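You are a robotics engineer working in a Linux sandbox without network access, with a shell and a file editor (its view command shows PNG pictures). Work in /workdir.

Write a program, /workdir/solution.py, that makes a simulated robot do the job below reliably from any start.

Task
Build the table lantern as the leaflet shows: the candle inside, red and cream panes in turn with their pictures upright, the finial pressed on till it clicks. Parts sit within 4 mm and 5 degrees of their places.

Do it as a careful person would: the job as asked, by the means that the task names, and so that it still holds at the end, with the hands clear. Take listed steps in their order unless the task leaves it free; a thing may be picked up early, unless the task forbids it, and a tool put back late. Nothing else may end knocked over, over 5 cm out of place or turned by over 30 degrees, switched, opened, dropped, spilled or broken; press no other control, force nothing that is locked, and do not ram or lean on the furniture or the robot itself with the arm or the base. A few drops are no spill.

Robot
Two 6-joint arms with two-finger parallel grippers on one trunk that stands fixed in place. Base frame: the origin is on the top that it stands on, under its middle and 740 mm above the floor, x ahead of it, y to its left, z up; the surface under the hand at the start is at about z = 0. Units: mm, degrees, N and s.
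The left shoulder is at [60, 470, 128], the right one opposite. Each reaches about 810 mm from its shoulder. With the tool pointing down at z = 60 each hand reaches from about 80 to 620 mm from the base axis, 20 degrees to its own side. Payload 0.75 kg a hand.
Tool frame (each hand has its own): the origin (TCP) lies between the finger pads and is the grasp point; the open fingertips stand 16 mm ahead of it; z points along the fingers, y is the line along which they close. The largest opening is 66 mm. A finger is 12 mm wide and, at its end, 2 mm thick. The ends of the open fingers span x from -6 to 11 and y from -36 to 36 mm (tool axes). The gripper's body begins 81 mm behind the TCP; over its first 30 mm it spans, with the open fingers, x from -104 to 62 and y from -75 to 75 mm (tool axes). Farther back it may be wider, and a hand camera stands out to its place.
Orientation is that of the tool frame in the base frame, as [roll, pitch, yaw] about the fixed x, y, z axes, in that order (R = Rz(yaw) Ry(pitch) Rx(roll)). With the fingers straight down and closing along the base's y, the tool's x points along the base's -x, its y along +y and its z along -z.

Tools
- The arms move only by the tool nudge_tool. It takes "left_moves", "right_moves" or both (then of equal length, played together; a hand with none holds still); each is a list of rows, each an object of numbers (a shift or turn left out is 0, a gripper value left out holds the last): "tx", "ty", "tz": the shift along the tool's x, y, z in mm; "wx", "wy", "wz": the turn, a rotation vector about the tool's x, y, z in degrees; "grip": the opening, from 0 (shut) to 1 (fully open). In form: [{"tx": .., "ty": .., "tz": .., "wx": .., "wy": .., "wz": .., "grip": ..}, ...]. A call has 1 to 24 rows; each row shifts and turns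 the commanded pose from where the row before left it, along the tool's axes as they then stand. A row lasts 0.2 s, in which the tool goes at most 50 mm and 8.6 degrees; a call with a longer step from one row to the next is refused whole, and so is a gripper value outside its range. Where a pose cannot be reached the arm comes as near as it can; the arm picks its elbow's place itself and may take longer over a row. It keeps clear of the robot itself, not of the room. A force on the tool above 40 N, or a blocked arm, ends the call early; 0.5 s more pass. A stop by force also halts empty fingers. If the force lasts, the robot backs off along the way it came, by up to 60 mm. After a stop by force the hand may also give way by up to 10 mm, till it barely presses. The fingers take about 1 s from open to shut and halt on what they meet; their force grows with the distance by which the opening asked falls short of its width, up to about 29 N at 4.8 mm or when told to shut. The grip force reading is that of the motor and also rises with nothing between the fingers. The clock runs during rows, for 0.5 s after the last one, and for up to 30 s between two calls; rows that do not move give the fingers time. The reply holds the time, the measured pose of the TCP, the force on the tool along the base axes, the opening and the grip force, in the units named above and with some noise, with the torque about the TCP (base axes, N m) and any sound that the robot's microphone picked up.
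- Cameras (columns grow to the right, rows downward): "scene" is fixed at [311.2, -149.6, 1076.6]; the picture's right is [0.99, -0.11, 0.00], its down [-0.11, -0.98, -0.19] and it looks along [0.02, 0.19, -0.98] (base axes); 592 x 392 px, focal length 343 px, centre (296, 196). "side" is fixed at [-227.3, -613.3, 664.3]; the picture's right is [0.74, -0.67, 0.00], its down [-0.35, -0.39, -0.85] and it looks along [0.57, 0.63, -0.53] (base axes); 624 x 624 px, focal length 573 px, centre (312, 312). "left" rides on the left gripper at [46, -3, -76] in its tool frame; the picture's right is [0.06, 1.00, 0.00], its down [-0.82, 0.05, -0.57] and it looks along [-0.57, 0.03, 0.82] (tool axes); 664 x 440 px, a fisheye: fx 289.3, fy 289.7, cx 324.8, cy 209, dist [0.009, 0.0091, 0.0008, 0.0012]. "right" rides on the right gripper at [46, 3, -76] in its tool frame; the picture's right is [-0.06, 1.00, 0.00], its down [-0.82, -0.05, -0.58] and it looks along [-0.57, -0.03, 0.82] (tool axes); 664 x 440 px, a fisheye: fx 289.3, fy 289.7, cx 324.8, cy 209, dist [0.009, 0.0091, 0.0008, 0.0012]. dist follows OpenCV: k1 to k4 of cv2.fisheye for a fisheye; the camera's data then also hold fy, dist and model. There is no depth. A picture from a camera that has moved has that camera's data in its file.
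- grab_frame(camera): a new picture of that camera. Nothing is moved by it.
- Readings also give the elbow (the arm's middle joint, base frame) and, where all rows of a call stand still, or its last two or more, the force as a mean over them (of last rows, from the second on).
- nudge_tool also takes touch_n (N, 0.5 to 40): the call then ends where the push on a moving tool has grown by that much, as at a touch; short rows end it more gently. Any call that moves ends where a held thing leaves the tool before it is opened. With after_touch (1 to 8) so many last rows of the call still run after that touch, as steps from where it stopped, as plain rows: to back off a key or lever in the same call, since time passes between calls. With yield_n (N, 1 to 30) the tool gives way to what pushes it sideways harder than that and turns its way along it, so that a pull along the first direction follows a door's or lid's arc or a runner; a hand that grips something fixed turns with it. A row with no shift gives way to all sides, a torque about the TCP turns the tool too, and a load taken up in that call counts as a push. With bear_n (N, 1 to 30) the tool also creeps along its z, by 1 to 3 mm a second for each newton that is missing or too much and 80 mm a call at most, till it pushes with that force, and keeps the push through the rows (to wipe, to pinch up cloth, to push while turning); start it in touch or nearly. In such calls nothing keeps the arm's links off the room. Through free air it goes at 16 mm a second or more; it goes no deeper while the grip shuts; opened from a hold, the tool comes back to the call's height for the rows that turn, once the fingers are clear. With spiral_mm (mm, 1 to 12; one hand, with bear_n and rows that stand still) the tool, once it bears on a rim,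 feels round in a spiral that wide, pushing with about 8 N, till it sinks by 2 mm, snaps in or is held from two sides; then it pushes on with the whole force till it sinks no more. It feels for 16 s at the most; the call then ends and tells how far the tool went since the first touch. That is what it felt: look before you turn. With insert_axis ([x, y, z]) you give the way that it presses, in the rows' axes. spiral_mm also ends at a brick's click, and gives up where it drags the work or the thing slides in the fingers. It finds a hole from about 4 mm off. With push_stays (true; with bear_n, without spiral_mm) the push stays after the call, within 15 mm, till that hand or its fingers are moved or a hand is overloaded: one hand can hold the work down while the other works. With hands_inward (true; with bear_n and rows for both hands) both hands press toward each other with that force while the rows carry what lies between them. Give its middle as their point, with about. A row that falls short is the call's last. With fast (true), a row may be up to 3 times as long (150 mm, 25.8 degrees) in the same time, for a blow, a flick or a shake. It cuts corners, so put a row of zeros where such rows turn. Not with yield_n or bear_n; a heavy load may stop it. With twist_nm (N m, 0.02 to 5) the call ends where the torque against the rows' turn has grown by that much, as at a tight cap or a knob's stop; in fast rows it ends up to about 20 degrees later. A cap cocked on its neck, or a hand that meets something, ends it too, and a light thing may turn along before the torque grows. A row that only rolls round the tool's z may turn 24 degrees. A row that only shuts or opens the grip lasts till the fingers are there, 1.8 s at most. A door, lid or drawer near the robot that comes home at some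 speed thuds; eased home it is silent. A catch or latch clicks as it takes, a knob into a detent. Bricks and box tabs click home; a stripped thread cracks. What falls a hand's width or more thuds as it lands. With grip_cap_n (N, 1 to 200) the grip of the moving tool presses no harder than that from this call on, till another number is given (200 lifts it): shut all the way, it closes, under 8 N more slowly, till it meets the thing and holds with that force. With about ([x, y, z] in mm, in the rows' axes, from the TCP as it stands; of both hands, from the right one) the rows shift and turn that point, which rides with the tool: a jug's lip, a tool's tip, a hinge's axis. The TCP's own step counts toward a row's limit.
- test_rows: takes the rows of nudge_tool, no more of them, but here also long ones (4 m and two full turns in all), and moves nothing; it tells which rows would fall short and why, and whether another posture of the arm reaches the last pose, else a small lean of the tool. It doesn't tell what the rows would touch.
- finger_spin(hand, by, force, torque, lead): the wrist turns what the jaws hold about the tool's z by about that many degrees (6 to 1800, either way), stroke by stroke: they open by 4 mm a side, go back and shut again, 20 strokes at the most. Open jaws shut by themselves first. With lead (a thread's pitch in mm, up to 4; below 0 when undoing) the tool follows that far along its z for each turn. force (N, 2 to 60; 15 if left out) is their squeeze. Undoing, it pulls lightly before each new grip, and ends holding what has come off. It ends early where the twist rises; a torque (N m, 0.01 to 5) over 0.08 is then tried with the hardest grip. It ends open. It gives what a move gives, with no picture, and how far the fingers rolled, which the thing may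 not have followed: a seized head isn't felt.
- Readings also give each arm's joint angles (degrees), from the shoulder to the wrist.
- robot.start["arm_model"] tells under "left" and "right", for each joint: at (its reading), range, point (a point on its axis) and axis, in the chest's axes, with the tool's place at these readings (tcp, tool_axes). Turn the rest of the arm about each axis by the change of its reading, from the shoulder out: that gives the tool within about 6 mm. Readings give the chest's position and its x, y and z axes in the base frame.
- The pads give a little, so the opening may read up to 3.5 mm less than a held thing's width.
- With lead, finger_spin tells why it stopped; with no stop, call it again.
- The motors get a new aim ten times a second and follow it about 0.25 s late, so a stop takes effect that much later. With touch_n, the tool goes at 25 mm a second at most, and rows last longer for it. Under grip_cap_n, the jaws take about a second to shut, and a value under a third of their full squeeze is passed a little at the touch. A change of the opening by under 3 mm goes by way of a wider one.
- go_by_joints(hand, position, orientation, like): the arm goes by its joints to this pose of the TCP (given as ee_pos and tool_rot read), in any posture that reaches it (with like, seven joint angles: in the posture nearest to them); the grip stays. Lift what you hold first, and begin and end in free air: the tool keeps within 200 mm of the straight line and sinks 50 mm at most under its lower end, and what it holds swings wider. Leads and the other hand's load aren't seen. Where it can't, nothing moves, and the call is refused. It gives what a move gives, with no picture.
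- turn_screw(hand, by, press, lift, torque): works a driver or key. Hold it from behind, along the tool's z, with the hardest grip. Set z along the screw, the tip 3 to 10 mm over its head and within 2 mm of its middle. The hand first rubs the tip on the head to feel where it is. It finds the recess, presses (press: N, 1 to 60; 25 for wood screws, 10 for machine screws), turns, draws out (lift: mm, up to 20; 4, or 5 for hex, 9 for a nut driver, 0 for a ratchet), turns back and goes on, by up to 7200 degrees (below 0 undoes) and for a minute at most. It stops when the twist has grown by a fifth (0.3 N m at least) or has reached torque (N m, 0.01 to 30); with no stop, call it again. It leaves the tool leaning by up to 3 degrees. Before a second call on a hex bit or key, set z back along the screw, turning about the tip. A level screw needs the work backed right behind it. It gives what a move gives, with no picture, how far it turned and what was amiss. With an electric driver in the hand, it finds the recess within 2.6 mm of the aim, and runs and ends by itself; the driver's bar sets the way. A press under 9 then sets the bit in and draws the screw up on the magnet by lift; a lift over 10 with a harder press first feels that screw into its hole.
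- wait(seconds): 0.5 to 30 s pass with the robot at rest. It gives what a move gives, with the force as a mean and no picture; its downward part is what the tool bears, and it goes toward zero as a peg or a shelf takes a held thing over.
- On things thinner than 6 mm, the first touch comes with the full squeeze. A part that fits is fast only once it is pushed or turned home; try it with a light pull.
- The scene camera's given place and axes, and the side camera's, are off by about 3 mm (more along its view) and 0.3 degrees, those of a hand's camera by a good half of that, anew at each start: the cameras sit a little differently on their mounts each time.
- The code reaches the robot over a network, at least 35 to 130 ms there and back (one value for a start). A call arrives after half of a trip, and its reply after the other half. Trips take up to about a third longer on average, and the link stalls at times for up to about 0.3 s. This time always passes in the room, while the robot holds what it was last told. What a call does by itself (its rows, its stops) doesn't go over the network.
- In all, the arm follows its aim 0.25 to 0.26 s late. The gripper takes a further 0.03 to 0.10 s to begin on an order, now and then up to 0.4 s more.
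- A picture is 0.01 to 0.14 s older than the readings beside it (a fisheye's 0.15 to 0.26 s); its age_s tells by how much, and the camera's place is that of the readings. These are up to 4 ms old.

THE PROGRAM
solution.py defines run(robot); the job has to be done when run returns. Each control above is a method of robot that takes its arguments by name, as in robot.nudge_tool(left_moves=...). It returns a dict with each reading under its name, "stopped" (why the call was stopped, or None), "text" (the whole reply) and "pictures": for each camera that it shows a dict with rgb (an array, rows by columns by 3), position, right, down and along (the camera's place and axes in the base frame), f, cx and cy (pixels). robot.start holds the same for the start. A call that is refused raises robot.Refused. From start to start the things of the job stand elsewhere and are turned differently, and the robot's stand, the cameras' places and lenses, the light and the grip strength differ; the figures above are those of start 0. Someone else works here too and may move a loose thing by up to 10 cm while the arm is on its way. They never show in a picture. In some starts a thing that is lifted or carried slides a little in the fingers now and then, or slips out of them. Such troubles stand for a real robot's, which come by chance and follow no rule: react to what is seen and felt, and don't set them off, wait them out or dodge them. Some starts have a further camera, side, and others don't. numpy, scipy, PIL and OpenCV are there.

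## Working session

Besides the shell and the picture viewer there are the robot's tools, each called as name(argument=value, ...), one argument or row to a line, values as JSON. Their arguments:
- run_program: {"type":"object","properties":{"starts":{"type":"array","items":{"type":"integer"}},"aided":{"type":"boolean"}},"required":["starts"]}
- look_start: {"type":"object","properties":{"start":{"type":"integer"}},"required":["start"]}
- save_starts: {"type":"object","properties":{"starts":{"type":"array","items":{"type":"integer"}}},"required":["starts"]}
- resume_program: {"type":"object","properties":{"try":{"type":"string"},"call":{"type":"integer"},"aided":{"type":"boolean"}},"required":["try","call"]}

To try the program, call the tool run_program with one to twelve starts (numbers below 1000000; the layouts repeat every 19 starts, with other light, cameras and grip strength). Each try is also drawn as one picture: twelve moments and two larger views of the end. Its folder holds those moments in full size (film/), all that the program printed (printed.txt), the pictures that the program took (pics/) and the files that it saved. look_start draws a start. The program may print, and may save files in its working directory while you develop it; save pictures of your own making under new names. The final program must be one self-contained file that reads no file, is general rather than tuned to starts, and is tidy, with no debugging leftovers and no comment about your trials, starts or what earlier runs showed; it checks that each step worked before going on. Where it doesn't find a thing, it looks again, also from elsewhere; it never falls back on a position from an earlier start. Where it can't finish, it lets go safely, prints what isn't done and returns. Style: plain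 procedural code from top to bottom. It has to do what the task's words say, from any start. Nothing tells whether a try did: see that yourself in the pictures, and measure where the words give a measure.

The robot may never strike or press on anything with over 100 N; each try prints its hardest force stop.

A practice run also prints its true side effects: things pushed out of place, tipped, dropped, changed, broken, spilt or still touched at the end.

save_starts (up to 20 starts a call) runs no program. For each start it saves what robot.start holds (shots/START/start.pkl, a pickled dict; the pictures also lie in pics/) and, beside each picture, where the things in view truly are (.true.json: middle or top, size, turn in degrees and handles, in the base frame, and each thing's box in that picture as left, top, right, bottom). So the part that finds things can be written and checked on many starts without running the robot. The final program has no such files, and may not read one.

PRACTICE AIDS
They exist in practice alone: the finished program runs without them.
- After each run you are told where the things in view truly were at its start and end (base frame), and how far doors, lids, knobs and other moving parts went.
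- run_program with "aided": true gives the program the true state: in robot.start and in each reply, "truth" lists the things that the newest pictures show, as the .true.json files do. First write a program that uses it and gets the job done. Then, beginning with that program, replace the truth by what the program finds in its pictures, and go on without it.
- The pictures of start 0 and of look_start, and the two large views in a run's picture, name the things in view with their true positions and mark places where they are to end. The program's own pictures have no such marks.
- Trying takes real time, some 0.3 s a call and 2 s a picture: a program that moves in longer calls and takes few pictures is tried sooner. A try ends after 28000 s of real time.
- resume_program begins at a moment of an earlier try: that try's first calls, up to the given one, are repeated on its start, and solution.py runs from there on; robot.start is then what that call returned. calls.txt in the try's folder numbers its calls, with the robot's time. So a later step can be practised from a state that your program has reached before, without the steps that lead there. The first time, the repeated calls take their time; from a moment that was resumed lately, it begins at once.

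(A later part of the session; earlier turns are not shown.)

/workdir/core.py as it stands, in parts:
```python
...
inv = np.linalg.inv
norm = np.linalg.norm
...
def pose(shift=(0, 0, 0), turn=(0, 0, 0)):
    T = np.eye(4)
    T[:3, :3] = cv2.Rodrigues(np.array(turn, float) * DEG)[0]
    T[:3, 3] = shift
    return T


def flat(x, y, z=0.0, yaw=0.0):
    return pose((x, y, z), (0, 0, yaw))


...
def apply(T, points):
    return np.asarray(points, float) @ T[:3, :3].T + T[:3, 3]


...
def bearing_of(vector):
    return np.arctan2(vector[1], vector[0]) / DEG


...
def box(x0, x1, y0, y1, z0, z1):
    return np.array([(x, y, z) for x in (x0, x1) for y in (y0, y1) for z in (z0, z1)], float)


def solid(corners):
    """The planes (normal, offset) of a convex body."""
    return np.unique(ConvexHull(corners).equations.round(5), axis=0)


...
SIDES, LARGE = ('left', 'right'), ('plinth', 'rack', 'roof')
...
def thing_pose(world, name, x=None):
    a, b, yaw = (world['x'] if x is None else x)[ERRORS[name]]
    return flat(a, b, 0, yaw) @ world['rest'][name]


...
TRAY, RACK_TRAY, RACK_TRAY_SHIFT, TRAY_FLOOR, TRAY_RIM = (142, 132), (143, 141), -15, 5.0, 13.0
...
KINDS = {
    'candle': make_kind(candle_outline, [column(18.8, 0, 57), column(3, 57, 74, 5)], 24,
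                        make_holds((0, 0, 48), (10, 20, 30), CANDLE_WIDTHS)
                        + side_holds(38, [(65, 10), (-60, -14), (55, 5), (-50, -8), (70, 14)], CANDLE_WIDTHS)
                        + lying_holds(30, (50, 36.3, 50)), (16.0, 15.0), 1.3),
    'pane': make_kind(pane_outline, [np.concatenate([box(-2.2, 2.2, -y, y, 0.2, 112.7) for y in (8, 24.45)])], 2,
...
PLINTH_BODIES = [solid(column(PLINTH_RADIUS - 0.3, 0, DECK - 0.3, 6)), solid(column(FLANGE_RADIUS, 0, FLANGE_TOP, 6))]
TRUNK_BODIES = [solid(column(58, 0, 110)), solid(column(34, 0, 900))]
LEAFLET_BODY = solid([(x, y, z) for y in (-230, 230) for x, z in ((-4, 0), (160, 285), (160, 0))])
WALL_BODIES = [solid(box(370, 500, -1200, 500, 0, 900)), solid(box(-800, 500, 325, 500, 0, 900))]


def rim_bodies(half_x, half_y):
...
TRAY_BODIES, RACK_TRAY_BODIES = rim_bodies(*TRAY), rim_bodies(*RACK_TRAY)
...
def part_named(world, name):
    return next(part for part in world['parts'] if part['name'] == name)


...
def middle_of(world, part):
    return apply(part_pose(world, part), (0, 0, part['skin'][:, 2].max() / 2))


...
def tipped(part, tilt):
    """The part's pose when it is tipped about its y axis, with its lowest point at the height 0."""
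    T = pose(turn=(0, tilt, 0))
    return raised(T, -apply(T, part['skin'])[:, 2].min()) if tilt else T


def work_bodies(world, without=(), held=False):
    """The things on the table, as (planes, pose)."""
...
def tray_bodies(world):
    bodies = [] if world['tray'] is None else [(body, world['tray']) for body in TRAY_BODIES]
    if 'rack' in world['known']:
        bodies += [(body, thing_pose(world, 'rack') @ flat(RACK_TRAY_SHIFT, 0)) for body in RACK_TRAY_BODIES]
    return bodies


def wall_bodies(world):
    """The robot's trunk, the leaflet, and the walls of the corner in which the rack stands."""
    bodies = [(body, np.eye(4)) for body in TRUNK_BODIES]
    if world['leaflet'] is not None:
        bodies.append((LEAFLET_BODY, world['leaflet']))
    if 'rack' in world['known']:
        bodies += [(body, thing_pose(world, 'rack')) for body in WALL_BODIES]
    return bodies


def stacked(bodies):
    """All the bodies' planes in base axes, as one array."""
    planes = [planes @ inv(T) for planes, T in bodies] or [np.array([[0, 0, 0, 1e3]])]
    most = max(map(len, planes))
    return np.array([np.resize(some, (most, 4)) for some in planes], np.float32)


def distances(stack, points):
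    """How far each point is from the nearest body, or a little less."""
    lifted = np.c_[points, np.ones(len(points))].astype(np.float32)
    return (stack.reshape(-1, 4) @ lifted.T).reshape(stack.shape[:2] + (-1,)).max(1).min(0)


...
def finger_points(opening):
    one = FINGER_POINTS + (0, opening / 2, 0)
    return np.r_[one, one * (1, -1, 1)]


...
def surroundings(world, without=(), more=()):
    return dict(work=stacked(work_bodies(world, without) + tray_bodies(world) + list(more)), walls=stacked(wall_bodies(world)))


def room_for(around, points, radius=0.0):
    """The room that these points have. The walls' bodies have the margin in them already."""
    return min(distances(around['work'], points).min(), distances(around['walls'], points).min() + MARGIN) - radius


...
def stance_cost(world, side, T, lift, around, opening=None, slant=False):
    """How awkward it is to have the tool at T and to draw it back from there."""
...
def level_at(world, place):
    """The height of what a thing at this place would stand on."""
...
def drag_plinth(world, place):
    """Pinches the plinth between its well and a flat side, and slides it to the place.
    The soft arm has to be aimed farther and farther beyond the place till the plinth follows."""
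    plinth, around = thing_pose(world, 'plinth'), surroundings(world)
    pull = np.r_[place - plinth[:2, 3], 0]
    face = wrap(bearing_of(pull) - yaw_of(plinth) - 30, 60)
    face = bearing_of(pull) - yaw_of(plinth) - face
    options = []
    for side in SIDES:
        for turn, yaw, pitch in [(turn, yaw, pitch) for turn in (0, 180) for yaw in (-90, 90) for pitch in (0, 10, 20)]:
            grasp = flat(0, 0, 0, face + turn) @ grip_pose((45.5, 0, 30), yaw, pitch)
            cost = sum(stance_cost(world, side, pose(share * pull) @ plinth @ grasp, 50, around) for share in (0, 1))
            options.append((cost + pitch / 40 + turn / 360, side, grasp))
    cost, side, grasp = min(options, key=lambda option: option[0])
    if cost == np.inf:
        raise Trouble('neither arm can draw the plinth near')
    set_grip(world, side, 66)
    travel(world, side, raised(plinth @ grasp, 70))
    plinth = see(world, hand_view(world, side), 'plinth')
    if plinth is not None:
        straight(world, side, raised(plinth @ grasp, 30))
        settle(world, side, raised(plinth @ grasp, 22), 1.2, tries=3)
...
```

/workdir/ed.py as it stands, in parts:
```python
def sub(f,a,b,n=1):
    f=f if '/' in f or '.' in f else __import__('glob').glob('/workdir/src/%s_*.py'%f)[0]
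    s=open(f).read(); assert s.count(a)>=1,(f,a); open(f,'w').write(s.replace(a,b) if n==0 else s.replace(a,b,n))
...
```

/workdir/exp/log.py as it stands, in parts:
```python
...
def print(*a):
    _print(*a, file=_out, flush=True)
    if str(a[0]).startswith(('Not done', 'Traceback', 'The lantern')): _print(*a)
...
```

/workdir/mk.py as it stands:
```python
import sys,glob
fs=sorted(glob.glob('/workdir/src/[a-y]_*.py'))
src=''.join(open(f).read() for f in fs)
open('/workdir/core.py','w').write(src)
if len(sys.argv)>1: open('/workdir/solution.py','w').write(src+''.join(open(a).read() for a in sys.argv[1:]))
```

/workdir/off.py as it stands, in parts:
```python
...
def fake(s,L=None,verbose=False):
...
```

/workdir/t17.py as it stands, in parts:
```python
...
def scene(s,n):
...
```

```bash
cd /workdir && cat > t23.py <<'EOF'
# offline planner on made-up layouts
from off import *
def made_up(k,wide=False):
    rng=np.random.default_rng(k)
    rx=rng.choice([246,296,346,396],p=[.2,.3,.3,.2]);ry=rng.choice([260,310])
    if wide: rx=rng.choice([196,246,346,396,446]);ry=rng.choice([210,260,310,360])
    rack=flat(rx,ry,0,0);tray=rack@flat(-17,-538)
    L={'rack':rack}
    L['roof']=tray@(flat(44,-2,5,-90) if rng.random()<.4 else flat(rng.uniform(-45,45),rng.uniform(-40,40),5,rng.uniform(0,360)))
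    for _ in range(1000):
        L['plinth']=flat(rx+rng.uniform(-175,45),ry+rng.uniform(-300,-245),0,rng.uniform(0,360))
        if norm(L['plinth'][:2,3])>165: break
    bodies=[(b,L['plinth']) for b in PLINTH_BODIES]+[(b,tray) for b in TRAY_BODIES]+[(b,np.eye(4)) for b in TRUNK_BODIES]+[(b,L['roof']) for b in KINDS['roof']['bodies']]
    bodies+=[(solid(box(-143,143,-141,141,0,50)),rack@flat(-15,0)),(LEAFLET_BODY,rack@flat(160,-250))]
    for n,r in(('candle',19),('finial',13)):
        A=stacked(bodies)
        for _ in range(5000):
            xy=np.array([rng.uniform(-20,460),rng.uniform(-350,120)])
            if distances(A,np.array([[*xy,z] for z in(6,17)])).min()>r+8 and norm(xy)>90 and xy[0]<rx+115 and (xy[0]>100 or xy[1]<-40): break
        L[n]=flat(*xy,5*(np.abs(apply(inv(tray),(*xy,0))[:2])<TRAY).all());bodies.append((KINDS[n]['bodies'][0],L[n]))
    return L
if __name__=='__main__':
  for k in range(int(sys.argv[1]),int(sys.argv[2])):
    L=made_up(k,len(sys.argv)>3);print('k',k,*[n[:2]+str(L[n][:2,3].round().astype(int)) for n in L],end=' ')
    fake(0,L)
EOF
(OMP_NUM_THREADS=1 timeout 570 python3 t23.py 0 20 > o1.txt 2>&1 & OMP_NUM_THREADS=1 timeout 570 python3 t23.py 100 120 w > o2.txt 2>&1; wait; sed -E 's/(pa|po)[01]\.[0-9]l[0-9]+ //g' o1.txt o2.txt)
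```

```text
k 0 ra[346 310] ro[ 373 -230] pl[175  55] ca[ 124 -151] fi[  -6 -292] 0 drag[0. 0.] ca0.0r10 fi1.4r10 ro0.1r10 fi1.4r10 cpu 9 sim 569
k 1 ra[346 310] ro[ 373 -230] pl[380  27] ca[138  21] fi[ 126 -137] 0 drag[-100.   13.] ca0.0l10 fi0.3l20 ro0.3r20 fi0.3l20 cpu 8 sim 582
k 2 ra[296 260] ro[ 242 -270] pl[162 -37] ca[296 -86] fi[  52 -147] 0 drag[33. 42.] ca0.0r10 fi0.1r10 ro0.1r10 fi0.1r10 cpu 8 sim 604
k 3 ra[246 260] ro[ 236 -310] pl[176 -31] ca[  35 -166] fi[291 -23] 0 ASIDE fi0.2r10 drag[19. 36.] ca0.1r10 fi0.2r10 po2.2l28 ro0.3r10 fi0.2r10 cpu 10 sim 650
k 4 ra[396 310] ro[ 341 -219] pl[397  20] ca[241  74] fi[ 209 -148] 0 ASIDE ca0.0l10 drag[-117.   20.] ca0.0l10 fi0.6r20 ro0.4r20 fi0.6r20 cpu 8 sim 608
k 5 ra[396 260] ro[ 360 -314] pl[311 -38] ca[460 -43] fi[  93 -146] 0 drag[-76.  58.] ca0.0r10 fi0.1r10 ro0.0r10 fi0.1r10 cpu 8 sim 580
k 6 ra[346 310] ro[ 373 -230] pl[253  64] ca[377  19] fi[   3 -253] 0 drag[-7. -7.] ca0.0l10 fi1.1r20 ro0.3r20 fi1.1r20 cpu 9 sim 580
k 7 ra[346 310] ro[ 304 -244] pl[172  55] ca[ 114 -230] fi[360 -58] 0 drag[10.  8.] ca0.3r10 fi0.3r20 ro0.4r10 fi0.3r20 cpu 8 sim 597
k 8 ra[296 260] ro[ 323 -280] pl[294   8] ca[  31 -125] fi[  96 -229] 0 drag[-54.  12.] ca0.0r10 fi0.5r10 ro0.0r10 fi0.5r10 cpu 8 sim 607
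k 9 ra[396 310] ro[ 404 -211] pl[410  61] ca[ 190 -122] fi[  11 -347] 0 drag[-130.  -21.] ca0.0r10 fi3.1r30 ro0.3r20 fi3.1r30 cpu 6 sim 593
k 10 ra[396 260] ro[ 347 -277] pl[373   6] ca[142 -79] fi[ 446 -107] 0 drag[-133.   14.] ca0.0r10 fi0.0r10 ro0.0r10 fi0.0r10 cpu 6 sim 584
k 11 ra[246 310] ro[ 187 -256] pl[208  30] ca[ 298 -221] fi[ 246 -123] 0 drag[0. 0.] ca0.0r10 fiinf ASIDE fi0.1r10 fi0.0r10 ro0.2r10 fi0.0r10 cpu 6 sim 603
k 12 ra[296 310] ro[ 323 -230] pl[268  16] ca[ 104 -154] fi[ 198 -130] 0 drag[-7. 11.] ca0.0r10 fi1.8r30 ro0.1r10 fi1.4r10 cpu 6 sim 592
k 13 ra[396 310] ro[ 358 -262] pl[356  10] ca[190  34] fi[ 176 -107] 0 ASIDE ca0.0l10 drag[-76.  30.] ca0.0l10 fi0.6r20 ro0.3r20 fi0.7r20 cpu 6 sim 611
k 14 ra[396 310] ro[ 411 -217] pl[389  49] ca[255   1] fi[292 107] 0 ASIDE ca0.0r10 ASIDE fi1.1l10 drag[-109.   -9.] ca0.0r10 fi0.5l10 ro0.3r20 fi0.2l10 cpu 7 sim 643
k 15 ra[346 310] ro[ 373 -230] pl[181  41] ca[355  47] fi[154 -74] 0 drag[ 0. -0.] ca0.0l10 fiinf ASIDE fi0.1r10 fi0.2r10 ro0.0r10 fi0.2r10 cpu 6 sim 596
k 16 ra[346 310] ro[ 373 -230] pl[248  44] ca[400  51] fi[440 113] 0 drag[-0. -0.] ca0.0l10 fi0.7l10 ro0.2r10 fi0.0l10 cpu 5 sim 556
k 17 ra[396 260] ro[ 367 -301] pl[315  -6] ca[ -13 -231] fi[459  41] 0 drag[-80.  26.] ca0.2r10 fi0.5l10 ro0.0r10 fi0.0l10 cpu 6 sim 591
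k 18 ra[296 260] ro[ 323 -280] pl[263  -8] ca[  39 -203] fi[407  96] 0 drag[-28.  28.] ca0.1r10 fiinf ASIDE fi2.6lb20 fi0.1l10 ro0.0r10 fi0.1l10 cpu 7 sim 639
k 19 ra[296 260] ro[ 323 -280] pl[293 -10] ca[192 -46] fi[  33 -271] 0 ASIDE ca0.0r10 drag[-58.  30.] ca0.0r10 fi1.1r10 ro0.0r10 fi1.1r10 cpu 6 sim 628
k 100 ra[346 210] ro[ 373 -330] pl[385 -57] ca[117 -54] fi[259 -68] 0 FAIL the left arm has no clear way cpu 0 sim 0
k 101 ra[246 210] ro[ 210 -294] pl[248 -53] ca[ 255 -167] fi[ 147 -111] 0 FAIL the left arm has no clear way cpu 0 sim 0
k 102 ra[346 210] ro[ 373 -330] pl[322 -64] ca[  96 -299] fi[146  16] 0 FAIL the left arm has no clear way cpu 0 sim 0
k 103 ra[246 310] ro[ 261 -260] pl[217  49] ca[ 129 -297] fi[  58 -316] 0 drag[ 0. -0.] ca0.9r10 fi2.8r20 ro0.3r10 fi2.8r20 cpu 8 sim 577
k 104 ra[396 260] ro[ 423 -280] pl[304   1] ca[178 -47] fi[ 212 -178] 0 ASIDE ca0.0r10 drag[-69.  19.] ca0.0r10 fi0.2r10 ro0.0r10 fi0.6r10 cpu 9 sim 613
k 105 ra[446 310] ro[ 420 -252] pl[390  44] ca[247  -5] fi[  75 -226] 0 ASIDE ca0.0r10 drag[-110.   -4.] ca0.0r10 fi0.9r20 ro0.3r20 fi0.9r20 cpu 9 sim 606
k 106 ra[196 210] ro[ 221 -357] pl[161 -86] ca[  48 -166] fi[308   8] 0 FAIL the left arm has no clear way cpu 0 sim 0
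k 107 ra[346 360] ro[ 328 -212] pl[389  69] ca[  90 -246] fi[   0 -300] 0 drag[-139.  -14.] ca0.5r10 fi1.7r20 ro0.3r20 fi1.7r20 cpu 8 sim 601
k 108 ra[396 210] ro[ 423 -330] pl[274 -86] ca[ 409 -143] fi[  70 -188] 0 FAIL the left arm has no clear way cpu 0 sim 0
k 109 ra[446 260] ro[ 473 -280] pl[403 -29] ca[222 -95] fi[230 -37] 0 ASIDE fi1.0l20 drag[-158.   49.] ca0.0r10 fi0.3r10 ro0.0r10 fi0.2r10 cpu 9 sim 612
k 110 ra[346 210] ro[ 306 -298] pl[326 -85] ca[190 -15] fi[379  46] 0 FAIL the left arm has no clear way cpu 0 sim 0
k 111 ra[196 310] ro[ 203 -259] pl[234  24] ca[127 -64] fi[ 101 -298] 0 drag[0. 0.] ca0.0r10 fi2.2r10 ro0.2r10 fi1.4r10 cpu 8 sim 584
k 112 ra[446 310] ro[ 473 -230] pl[288  37] ca[ 106 -203] fi[ 327 -327] 0 drag[0. 0.] ca0.1r10 fi0.8r20 ro0.3r20 fi0.8r20 cpu 8 sim 551
k 113 ra[196 360] ro[ 175 -138] pl[202 104] ca[ 283 -175] fi[  77 -205] 0 drag[ -2. -34.] ca0.0r10 fi0.7r20 painf FAIL neither arm can carry the pane2 to its place cpu 2 sim 149
k 114 ra[196 210] ro[ 189 -316] pl[203 -86] ca[ -15 -311] fi[ 290 -161] 0 FAIL the left arm has no clear way cpu 0 sim 0
k 115 ra[396 260] ro[ 334 -309] pl[311 -28] ca[  52 -265] fi[ 200 -289] 0 drag[-76.  48.] ca0.7r10 fi0.7r10 ro0.0r10 fi0.7r10 cpu 8 sim 590
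k 116 ra[446 210] ro[ 430 -320] pl[391 -73] ca[ 132 -266] fi[  -9 -220] 0 FAIL the left arm has no clear way cpu 0 sim 0
k 117 ra[196 210] ro[ 223 -330] pl[211 -73] ca[  -4 -263] fi[ 108 -142] 0 FAIL the left arm has no clear way cpu 0 sim 0
k 118 ra[446 260] ro[ 473 -280] pl[388 -38] ca[ 185 -126] fi[ 273 -113] 0 drag[-128.   58.] ca0.0r10 fiinf ASIDE fi0.1r10 fi0.4r10 ro0.0r10 fi0.3r10 cpu 8 sim 608
k 119 ra[396 310] ro[ 423 -230] pl[387  11] ca[302 -63] fi[ 153 -290] 0 ASIDE ca0.0r10 drag[-107.   29.] ca0.0r10 fi1.4r20 ro0.3r20 fi1.4r20 cpu 7 sim 619
```

```bash
cd /workdir && cat ed.py && cat > e7.py <<'EOF'
from ed import *
sub('h','''    if 'rack' in world['known']:
        bodies += [(body, thing_pose(world, 'rack')) for body in WALL_BODIES]
''','''    if 'rack' in world['known']:
        rack = thing_pose(world, 'rack')
        bodies += [(body, flat(0, max(WALL_NEAREST - rack[1, 3], 0)) @ rack) for body in WALL_BODIES]
''')
sub('h','''WALL_BODIES = [solid(box(370, 500, -1200, 500, 0, 900)), solid(box(-800, 500, 325, 500, 0, 900))]
''','''WALL_BODIES = [solid(box(370, 500, -1200, 500, 0, 900)), solid(box(-800, 500, 325, 500, 0, 900))]
WALL_NEAREST = 255.0
''')
sub('h','''"""The robot's trunk, the leaflet, and the walls of the corner in which the rack stands."""''','''"""The robot's trunk, the leaflet, and the walls of the corner in which the rack stands; these leave room for the left shoulder."""''')
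sub('k','''    plinth, around = thing_pose(world, 'plinth'), surroundings(world)
    pull = np.r_''','''    plinth, around, beside = thing_pose(world, 'plinth'), surroundings(world), surroundings(world, ['plinth'])
    pull = np.r_''')
sub('k','''            options.append((cost + pitch / 40 + turn / 360, side, grasp))
''','''            room = min(room_for(beside, apply(pose(share * pull) @ plinth @ grasp, finger_points(80))) for share in (0, 1, 1.2))
            options.append((cost + pitch / 40 + turn / 360 + 3 * (room < 4), side, grasp))
''')
EOF
python3 e7.py && python3 mk.py exp/log.py && grep -n "FLANGE_RADIUS + 28" core.py && (OMP_NUM_THREADS=1 timeout 570 python3 t23.py 100 111 w > o1.txt 2>&1 & OMP_NUM_THREADS=1 timeout 570 python3 t23.py 113 124 w > o2.txt 2>&1; wait; sed -E 's/(pa|po)[01]\.[0-9]l[0-9]+ //g' o1.txt o2.txt)
```

```text
def sub(f,a,b,n=1):
    f=f if '/' in f or '.' in f else __import__('glob').glob('/workdir/src/%s_*.py'%f)[0]
    s=open(f).read(); assert s.count(a)>=1,(f,a); open(f,'w').write(s.replace(a,b) if n==0 else s.replace(a,b,n))
def redef(f,name,new):
    "replace a top-level def"
    import re
    f=__import__('glob').glob('/workdir/src/%s_*.py'%f)[0];s=open(f).read()
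    m=re.search(r'^def %s\(.*?(?=^\S|\Z)'%name,s[0:],re.S|re.M); 
    i=s.index('def %s('%name); j=re.compile(r'^[^\s]',re.M).search(s,i+4); j=j.start() if j else len(s)
    open(f,'w').write(s[:i]+(new.strip('\n')+'\n\n\n' if new else '')+s[j:])
2151:        cost += 60 * (off_line(middle_of(world, part_named(world, name))[:2], here, places) < FLANGE_RADIUS + 28)
2210:            if off_line(middle_of(world, part)[:2], here, place) < FLANGE_RADIUS + 28:
k 100 ra[346 210] ro[ 373 -330] pl[385 -57] ca[117 -54] fi[259 -68] 0 ASIDE ca0.1r10 ASIDE fi0.3r10 ('Trying again: the plinth is not within easy reach.',) FAIL the plinth is not within easy reach cpu 2 sim 119
k 101 ra[246 210] ro[ 210 -294] pl[248 -53] ca[ 255 -167] fi[ 147 -111] 0 ASIDE ca0.1r10 ASIDE fi0.5r10 ('Trying again: the plinth is not within easy reach.',) FAIL the plinth is not within easy reach cpu 2 sim 115
k 102 ra[346 210] ro[ 373 -330] pl[322 -64] ca[  96 -299] fi[146  16] 0 ASIDE fi0.3l10 ('Trying again: the plinth is not within easy reach.',) FAIL the plinth is not within easy reach cpu 2 sim 94
k 103 ra[246 310] ro[ 261 -260] pl[217  49] ca[ 129 -297] fi[  58 -316] 0 drag[ 0. -0.] ca0.9r10 fi2.8r20 ro0.3r10 fi2.8r20 cpu 7 sim 577
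k 104 ra[396 260] ro[ 423 -280] pl[304   1] ca[178 -47] fi[ 212 -178] 0 ASIDE ca0.0r10 drag[-69.  19.] ca0.0r10 fi0.2r10 ro0.0r10 fi0.6r10 cpu 8 sim 613
k 105 ra[446 310] ro[ 420 -252] pl[390  44] ca[247  -5] fi[  75 -226] 0 ASIDE ca0.0r10 drag[-110.   -4.] ca0.0r10 fi0.9r20 ro0.3r20 fi0.9r20 cpu 8 sim 606
k 106 ra[196 210] ro[ 221 -357] pl[161 -86] ca[  48 -166] fi[308   8] 0 ('Trying again: the plinth is not within easy reach.',) FAIL the plinth is not within easy reach cpu 1 sim 55
k 107 ra[346 360] ro[ 328 -212] pl[389  69] ca[  90 -246] fi[   0 -300] 0 drag[-139.  -14.] ca0.5r10 fi1.7r20 ro0.3r20 fi1.7r20 cpu 8 sim 601
k 108 ra[396 210] ro[ 423 -330] pl[274 -86] ca[ 409 -143] fi[  70 -188] 0 ('Trying again: the plinth is not within easy reach.',) FAIL the plinth is not within easy reach cpu 1 sim 56
k 109 ra[446 260] ro[ 473 -280] pl[403 -29] ca[222 -95] fi[230 -37] 0 ASIDE fi1.0l20 drag[-158.   49.] ca0.0r10 fi0.3r10 ro0.0r10 fi0.2r10 cpu 9 sim 612
k 110 ra[346 210] ro[ 306 -298] pl[326 -85] ca[190 -15] fi[379  46] 0 ASIDE ca0.1l10 ('Trying again: the plinth is not within easy reach.',) FAIL the plinth is not within easy reach cpu 1 sim 92
k 113 ra[196 360] ro[ 175 -138] pl[202 104] ca[ 283 -175] fi[  77 -205] 0 drag[ -2. -34.] ca0.0r10 fi0.7r20 painf FAIL neither arm can carry the pane2 to its place cpu 2 sim 149
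k 114 ra[196 210] ro[ 189 -316] pl[203 -86] ca[ -15 -311] fi[ 290 -161] 0 ASIDE fi0.7r10 ('Trying again: the plinth is not within easy reach.',) FAIL the plinth is not within easy reach cpu 1 sim 80
k 115 ra[396 260] ro[ 334 -309] pl[311 -28] ca[  52 -265] fi[ 200 -289] 0 drag[-76.  48.] ca0.7r10 fi0.7r10 ro0.0r10 fi0.7r10 cpu 7 sim 590
k 116 ra[446 210] ro[ 430 -320] pl[391 -73] ca[ 132 -266] fi[  -9 -220] 0 drag[-201.  118.] ca0.6r10 fi0.4r10 ro0.0r10 fi0.4r10 cpu 9 sim 596
k 117 ra[196 210] ro[ 223 -330] pl[211 -73] ca[  -4 -263] fi[ 108 -142] 0 ('Trying again: the plinth is not within easy reach.',) FAIL the plinth is not within easy reach cpu 1 sim 52
k 118 ra[446 260] ro[ 473 -280] pl[388 -38] ca[ 185 -126] fi[ 273 -113] 0 drag[-128.   58.] ca0.0r10 fiinf ASIDE fi0.1r10 fi0.4r10 ro0.0r10 fi0.3r10 cpu 8 sim 608
k 119 ra[396 310] ro[ 423 -230] pl[387  11] ca[302 -63] fi[ 153 -290] 0 ASIDE ca0.0r10 drag[-107.   29.] ca0.0r10 fi1.4r20 ro0.3r20 fi1.4r20 cpu 8 sim 619
k 120 ra[196 310] ro[ 186 -223] pl[213  18] ca[  -8 -284] fi[  69 -264] 0 drag[0. 0.] ca0.8r10 fi1.0r10 ro0.1r10 fi0.9r10 cpu 9 sim 591
k 121 ra[246 210] ro[ 237 -305] pl[156 -78] ca[354 -34] fi[292 -48] 0 ('Trying again: the plinth is not within easy reach.',) FAIL the plinth is not within easy reach cpu 1 sim 52
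k 122 ra[196 310] ro[ 223 -230] pl[202  38] ca[285 -52] fi[  91 -143] 0 drag[-0.  0.] ca0.0r10 fi0.1r10 ro0.1r10 fi0.1r10 cpu 7 sim 577
k 123 ra[196 360] ro[ 223 -180] pl[225  73] ca[ -13 -129] fi[113  25] 0 drag[0. 0.] ca0.0r10 fiinf ASIDE fi1.5lb10 fi0.6l10 painf FAIL neither arm can carry the pane2 to its place cpu 4 sim 164
```

```bash
cd /workdir && cat > t24.py <<'EOF'
from t23 import *
import t23
for rx,ry in((196,360),(246,360),(296,360),(146,260),(146,310),(496,310),(446,360)):
    L=made_up(123,True);d=flat(rx-196,ry-360)
    for n in L:
        if n in('rack','roof'): L[n]=d@L[n]
    L['plinth']=flat(max(rx-50,190),ry-280,0,17);L['candle']=flat(20,-200);L['finial']=flat(60,-300)
    print(rx,ry,end=' ');fake(0,L)
EOF
OMP_NUM_THREADS=1 python3 t24.py | sed -E 's/(pa|po)[01]\.[0-9]l[0-9]+ //g'
```

```text
196 360 0 drag[0. 0.] ca0.1r10 fi2.8r20 painf FAIL neither arm can carry the pane2 to its place cpu 2 sim 120
246 360 0 drag[0. 0.] ca0.1r10 fi2.2r20 ro0.4r20 fi2.2r20 cpu 7 sim 578
296 360 0 drag[ -9. -16.] ca0.1r10 fi2.0r20 ro0.3r20 fi2.0r20 cpu 8 sim 600
146 260 0 drag[-0. 16.] ca0.1r10 fi1.9r20 painf FAIL neither arm can carry the pane2 to its place cpu 2 sim 141
146 310 0 drag[0. 0.] ca0.1r10 fi1.6r10 po2.3l28 po2.6l20 FAIL the left arm has no clear way cpu 10 sim 478
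496 310 0 drag[-166.   10.] ca0.1r10 fi1.9r20 ro0.3r20 fi1.9r20 cpu 8 sim 590
446 360 0 drag[-146.  -25.] ca0.1r10 fi1.9r20 ro0.3r20 fi1.9r20 cpu 8 sim 585
```

```bash
cd /workdir && cat > t25.py <<'EOF'
import sys;sys.argv=['',1,0]
exec(open('t17.py').read())
rng=np.random.default_rng(3)
for s in (4,0,1,9,12,15,17):
  w,L=scene(s,'finial');p=part_named(w,'finial');P=thing_pose(w,'plinth')
  A=stacked(work_bodies(w,['finial'])+tray_bodies(w)+wall_bodies(w));out=[]
  around=surroundings(w,['finial'])
  for k in range(5):
    while 1:
        b=rng.uniform(-200,10);T=flat(*P[:2,3],0,b)@flat(rng.uniform(88,108),0,0,90*rng.choice([-1,1])+rng.normal()*20)@flat(-19,0)@tipped(p,90)
        if 0<distances(A,apply(T,p['skin'])).min()<8 and level_at(w,T[:2,3])==0: break
    p['at']=T;p['found']=True
    mid=middle_of(w,p);outw=bearing_of(mid-P[:3,3])
    # any tool pose with shut fingertips near the finial, leaning outward
    best=[]
    for side in SIDES:
      for lean in (10,20,30,40,50):
        for az in (0,-30,30,-60,60):
          for spin in range(0,360,30):
            Tt=flat(*mid[:2],5,outw+az)@pose(turn=(0,lean,0))@pose(turn=(0,180,0))@flat(0,0,0,spin)@pose((0,0,-17))
            c=stance_cost(w,side,Tt,50,around,None,True)
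            if c<np.inf: best.append((round(c,1),side[0],lean,az,spin))
    out.append('%s n=%d minlean %s %s'%(T[:2,3].round(),len(best),min([b[2] for b in best],default=0),min(best,default='')))
  print(s,P[:2,3].round(),*out,sep='\n   ',flush=True)
EOF
OMP_NUM_THREADS=1 timeout 560 python3 t25.py
```

```text
bad 0
4
   [280.  40.]
   [183.  25.] n=0 minlean 0 
   [351. -24.] n=0 minlean 0 
   [373.  66.] n=0 minlean 0 
   [321. -52.] n=0 minlean 0 
   [191.  80.] n=0 minlean 0 
0
   [250.  20.]
   [300. -54.] n=0 minlean 0 
   [337.  15.] n=0 minlean 0 
   [281. -68.] n=0 minlean 0 
   [334. -58.] n=3 minlean 30 (np.float64(1.5), 'r', 30, 0, 330)
   [151.   6.] n=0 minlean 0 
1
   [235.  20.]
   [336.   1.] n=0 minlean 0 
   [337.  -1.] n=8 minlean 30 (np.float64(1.5), 'r', 30, -30, 0)
   [142.  -3.] n=0 minlean 0 
   [268. -61.] n=0 minlean 0 
   [140.  66.] n=0 minlean 0 
9
   [235.  20.]
   [210. -63.] n=0 minlean 0 
   [239. -76.] n=0 minlean 0 
   [342.  -6.] n=0 minlean 0 
   [135. -28.] n=0 minlean 0 
   [273. -71.] n=0 minlean 0 
12
   [280.  45.]
   [295. -49.] n=0 minlean 0 
   [202. -28.] n=0 minlean 0 
   [192.  46.] n=0 minlean 0 
   [183.  17.] n=0 minlean 0 
   [374.  42.] n=0 minlean 0 
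15
   [263.  35.]
   [173.  68.] n=0 minlean 0 
   [159.  63.] n=0 minlean 0 
   [165.   1.] n=0 minlean 0 
   [331. -23.] n=1 minlean 30 (np.float64(1.6), 'r', 30, 0, 0)
   [352. -13.] n=0 minlean 0 
17
   [186.  14.]
   [76.  2.] n=0 minlean 0 
   [249. -58.] n=0 minlean 0 
   [84. 56.] n=0 minlean 0 
   [285.  12.] n=0 minlean 0 
   [149. -88.] n=0 minlean 0 
```

```bash
cd /workdir && grep -l "slipped" runs/0*/log.txt; for r in $(grep -l "finial slipped" runs/01*/log.txt runs/020*/log.txt runs/021*/log.txt); do echo "### $r"; grep -B8 -A12 "finial slipped" $r | grep -v "^     fit" | cut -c1-220 | head -30; done
```

```text
runs/018_start0/log.txt
runs/019_start17/log.txt
runs/020_start198/log.txt
runs/022_start1/log.txt
runs/022_start14/log.txt
runs/022_start16/log.txt
runs/022_start4/log.txt
runs/022_start6/log.txt
runs/023_start1/log.txt
runs/023_start16/log.txt
runs/023_start18/log.txt
runs/023_start4/log.txt
runs/023_start6/log.txt
runs/023_start9/log.txt
runs/024_start10/log.txt
runs/024_start11/log.txt
runs/024_start15/log.txt
runs/024_start17/log.txt
runs/024_start4/log.txt
runs/024_start9/log.txt
runs/025_start300/log.txt
### runs/018_start0/log.txt
 896.7 == mount finial
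 896.7  plan finial {'cost': 1.41, 'side': 'right', 'grasp': 10, 'first': 0.0, 'second': 30.0}
 898.9   grip right 42 42.0
 903.4   travel right [ 192. -184.   98.] [4.16 1.05 0.66] [ 70.  -5. 122.  -9.  59.  75.]
 913.4   settle [1.38 2.15 5.71] [ 0.8  -0.31  0.34]
 915.0   grip right 0 23.5
Trouble: the finial slipped out of the fingers.
 916.7 == mount finial
 916.7 locate finial
 917.6 !! stopped in row 2 (right hand): the held thing left the tool; the commanded pose is now the measured one | None [[0.6, -0.2, 0.0], [0.5, 0.3, 3.2]] [22.4, 0.0]
Trouble: the right arm was held up (stopped in row 2 (right hand): the held thing left the tool; the commanded pose is now the measured one).
 917.6 == mount finial
 917.6 locate finial
 921.2   travel right [ 270. -470.  268.] [ 0.68  0.3  -1.29] [ -1. -34. 114.   3.  90.  -2.]
 921.2 TRUE move brass finial [193.0, -185.0, 25.0] 65.0 -> [186.0, -179.0, 28.0] 90.0 33
 921.2 confirm finial [ 185.  -182.5]
 924.8   travel right [ 173. -211.  141.] [  0.13  -0.66 -11.98] [ 65. -19. 131.   3.  55.  -1.]
 926.0  plan finial {'cost': 0.5, 'side': 'right', 'grasp': 10, 'first': 15.0, 'second': 30.0}
### runs/020_start198/log.txt
 856.2 == mount finial
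 856.2  plan finial {'cost': 1.37, 'side': 'right', 'grasp': 10, 'first': 180.0, 'second': 15.0}
 858.2   grip right 42 42.1
 863.1   travel right [ 112. -296.   92.] [0.9  2.57 5.57] [  66.  -26.  142.    5.   66. -121.]
 871.6   settle [0.45 0.55 0.52] [ 0.33 -0.13  0.07]
 873.2   grip right 0 25.0
Trouble: the finial slipped out of the fingers.
 876.6 == mount finial
 876.6 locate finial
 877.5 !! stopped in row 1 (right hand): the held thing left the tool; the commanded pose is now the measured one | None [[-0.2, 0.6, 0.3], [0.6, -1.1, 3.1]] [22.2, 0.0]
Trouble: the right arm was held up (stopped in row 1 (right hand): the held thing left the tool; the commanded pose is now the measured one).
 877.5 == mount finial
 877.5 locate finial
 886.7   travel right [ 270. -470.  268.] [-1.27  1.01 -1.92] [  2. -34. 114.  -4.  90.  -1.]
 886.7 TRUE move brass finial [111.0, -299.0, 20.0] -130.0 -> [23.0, -338.0, 12.0] 61.0 90
 886.7 confirm finial [  15.  -327.5]
 891.6   travel right [  15. -328.  145.] [1.14 0.5  0.41] [110. -39. 140.  -5.  79.  -2.]
 895.8   travel right [ 100. -197.  251.] [-0.76  2.84 -4.21] [ 84. -24. 112.  -4.  78.  -2.]
```

```bash
cd /workdir && ls runs/025_start304 runs/025_start304/film | head -50; ls runs/025_start304/pics | wc -l; ls runs/025_start304/pics | tail -12; grep -n "search" core.py
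```

```text
runs/025_start304:
calls.txt
film
film.png
log.pkl
log.txt
pics
printed.txt
solution.py

runs/025_start304/film:
00_0s.png
01_32s.png
02_65s.png
03_100s.png
04_142s.png
05_202s.png
06_312s.png
07_429s.png
08_559s.png
09_655s.png
10_770s.png
11_887s.png
296
700_right.json
700_right.png
709_right.json
709_right.png
712_right.json
712_right.png
718_right.json
718_right.png
723_right.json
723_right.png
729_right.json
729_right.png
352:def fit(views, outline, T, spread, bodies=(), search=True):
354:    starts = [T] + (rough_poses(views[0], outline, T, spread, bodies) if search else [])
1637:    search = sorted(SEARCH_PLACES, key=lambda place: sum(norm(at - place) for at in last))
1638:    for k, place in enumerate(last + [None] + search):
```

```bash
cd /workdir && cat > unused.py <<'EOF'
import ast,collections,re,sys
src=open('core.py').read();t=ast.parse(src)
loads=collections.Counter(n.id for n in ast.walk(t) if isinstance(n,ast.Name) and isinstance(n.ctx,ast.Load))
for n in t.body:
    names=[n.name] if isinstance(n,(ast.FunctionDef,ast.ClassDef)) else [x.id for x in ast.walk(n) if isinstance(x,ast.Name) and isinstance(x.ctx,ast.Store) and x.id.upper()==x.id] if isinstance(n,ast.Assign) else [a.asname or a.name for a in n.names] if isinstance(n,(ast.Import,ast.ImportFrom)) else []
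    for x in names:
        if not loads[x]: print('unused global',x)
calls=collections.defaultdict(list)
for n in ast.walk(t):
    if isinstance(n,ast.Call) and isinstance(n.func,ast.Name): calls[n.func.id].append(n)
for f in ast.walk(t):
    if isinstance(f,ast.FunctionDef):
        L={n.id for n in ast.walk(f) if isinstance(n,ast.Name) and isinstance(n.ctx,ast.Load)}
        S={n.id for n in ast.walk(f) if isinstance(n,ast.Name) and isinstance(n.ctx,ast.Store)}|{a.arg for a in f.args.args}
        for x in S-L-{'_'}: print('unused local',f.name,x)
        args=[a.arg for a in f.args.args];nd=len(f.args.defaults)
        for i in range(len(args)-nd,len(args)):
            used=[len(c.args)>i or any(k.arg in(args[i],None) for k in c.keywords) or any(isinstance(a,ast.Starred) for a in c.args) for c in calls[f.name]]
            if not any(used): print('default never overridden',f.name,args[i])
            elif all(used): print('default never used',f.name,args[i])
keys=collections.Counter(re.findall(r"\['([a-z ]+)'\]",src))
for k in set(re.findall(r"[(, ]([a-z]+)=",src)):
    pass
print('longest line',max(map(len,src.splitlines())),sum(len(l)>130 for l in src.splitlines()),len(src.splitlines()))
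EOF
python3 unused.py; grep -n "\[view\]\|\[scene\]\|views" core.py | cut -c1-170; grep -n "ndimage" core.py
```

```text
unused global ndimage
unused global FOOT_EDGES
unused global PIN_TOP
default never overridden in_picture margin
default never overridden rough_poses keep
default never overridden rough_poses tries
default never overridden refine reaches
default never used fit bodies
default never overridden fit search
default never overridden prism_edges dark
default never used grip_pose pitch
default never used error_rates name
default never used doubt name
default never used doubt extra
default never used line_path stride
default never overridden line_path swing
default never overridden line_path start
default never used round_places count
default never used round_places level
default never used viewing_pose swing
default never used viewing_pose distance
longest line 136 10 2289
323:def refine(views, outline, T, prior, spread, bodies, reaches=(3.5, 2.5, 1.8, 1.5)):
329:        for view in views:
352:def fit(views, outline, T, spread, bodies=(), search=True):
354:    starts = [T] + (rough_poses(views[0], outline, T, spread, bodies) if search else [])
355:    return max((refine(views, outline, start, T, spread, bodies) for start in starts), key=lambda r: r['score'])
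877:def match(views, name, z, shapes, bodies=()):
881:    for view in views:
902:def round_places(views, name, bodies=(), count=5, about=None, level=0.0):
906:    score = match(views, name, level + z, [(r <= inner, (r >= near) & (r <= far))], bodies)[0]
917:def best_turned(views, name, z, shape, reach, allowed):
920:    score, which = match(views, name, z, [shape(*shape_grid(reach, yaw)) for yaw in yaws])
1426:    found = max((fit([view], outline, turned(T, yaw), spread, bodies) for yaw in yaws), key=lambda r: r['score'])
1463:        fits.append(fit([view], part['outline'], T, size * np.kron(np.eye(2), T[:3, :3]) @ slack, work_bodies(world, [part['name']])))
1477:            fits.append(fit([view], part['outline'], T, spread, bodies))
1539:    score, place = round_places([view], part['name'], bodies, 1, place, level_at(world, place))[0]
1553:            tried = [fit([view], part['outline'], T, spread, bodies) for T, spread in some]
1629:    return sorted([at for score, at in round_places([view], name, count=16, level=level)
1673:        score, rack = best_turned([view], 'tray', 8, rack_shape, 230, MAP_POINTS[..., 1] > 0) if view else (0, None)
1679:    score, tray = best_turned([scene], 'tray', 8, tray_shape, 220, norm(MAP_POINTS - rack[:2, 3], axis=2) > 250)
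1681:    score, leaflet = best_turned([scene], 'leaflet', 8, leaflet_shape, 210, MAP_POINTS[..., 0] > rack[0, 3] + 100)
1686:    """Finds everything, and from several views of the plinth how each arm's readings are off."""
2052:        views = (look_at(world, 'left', middle_of(world, part), swing, 190) for swing in (0, 50, -50))
2053:        part['found'] = any(view and find_standing(world, view, part) is not None for view in views)
10:from scipy import ndimage
```

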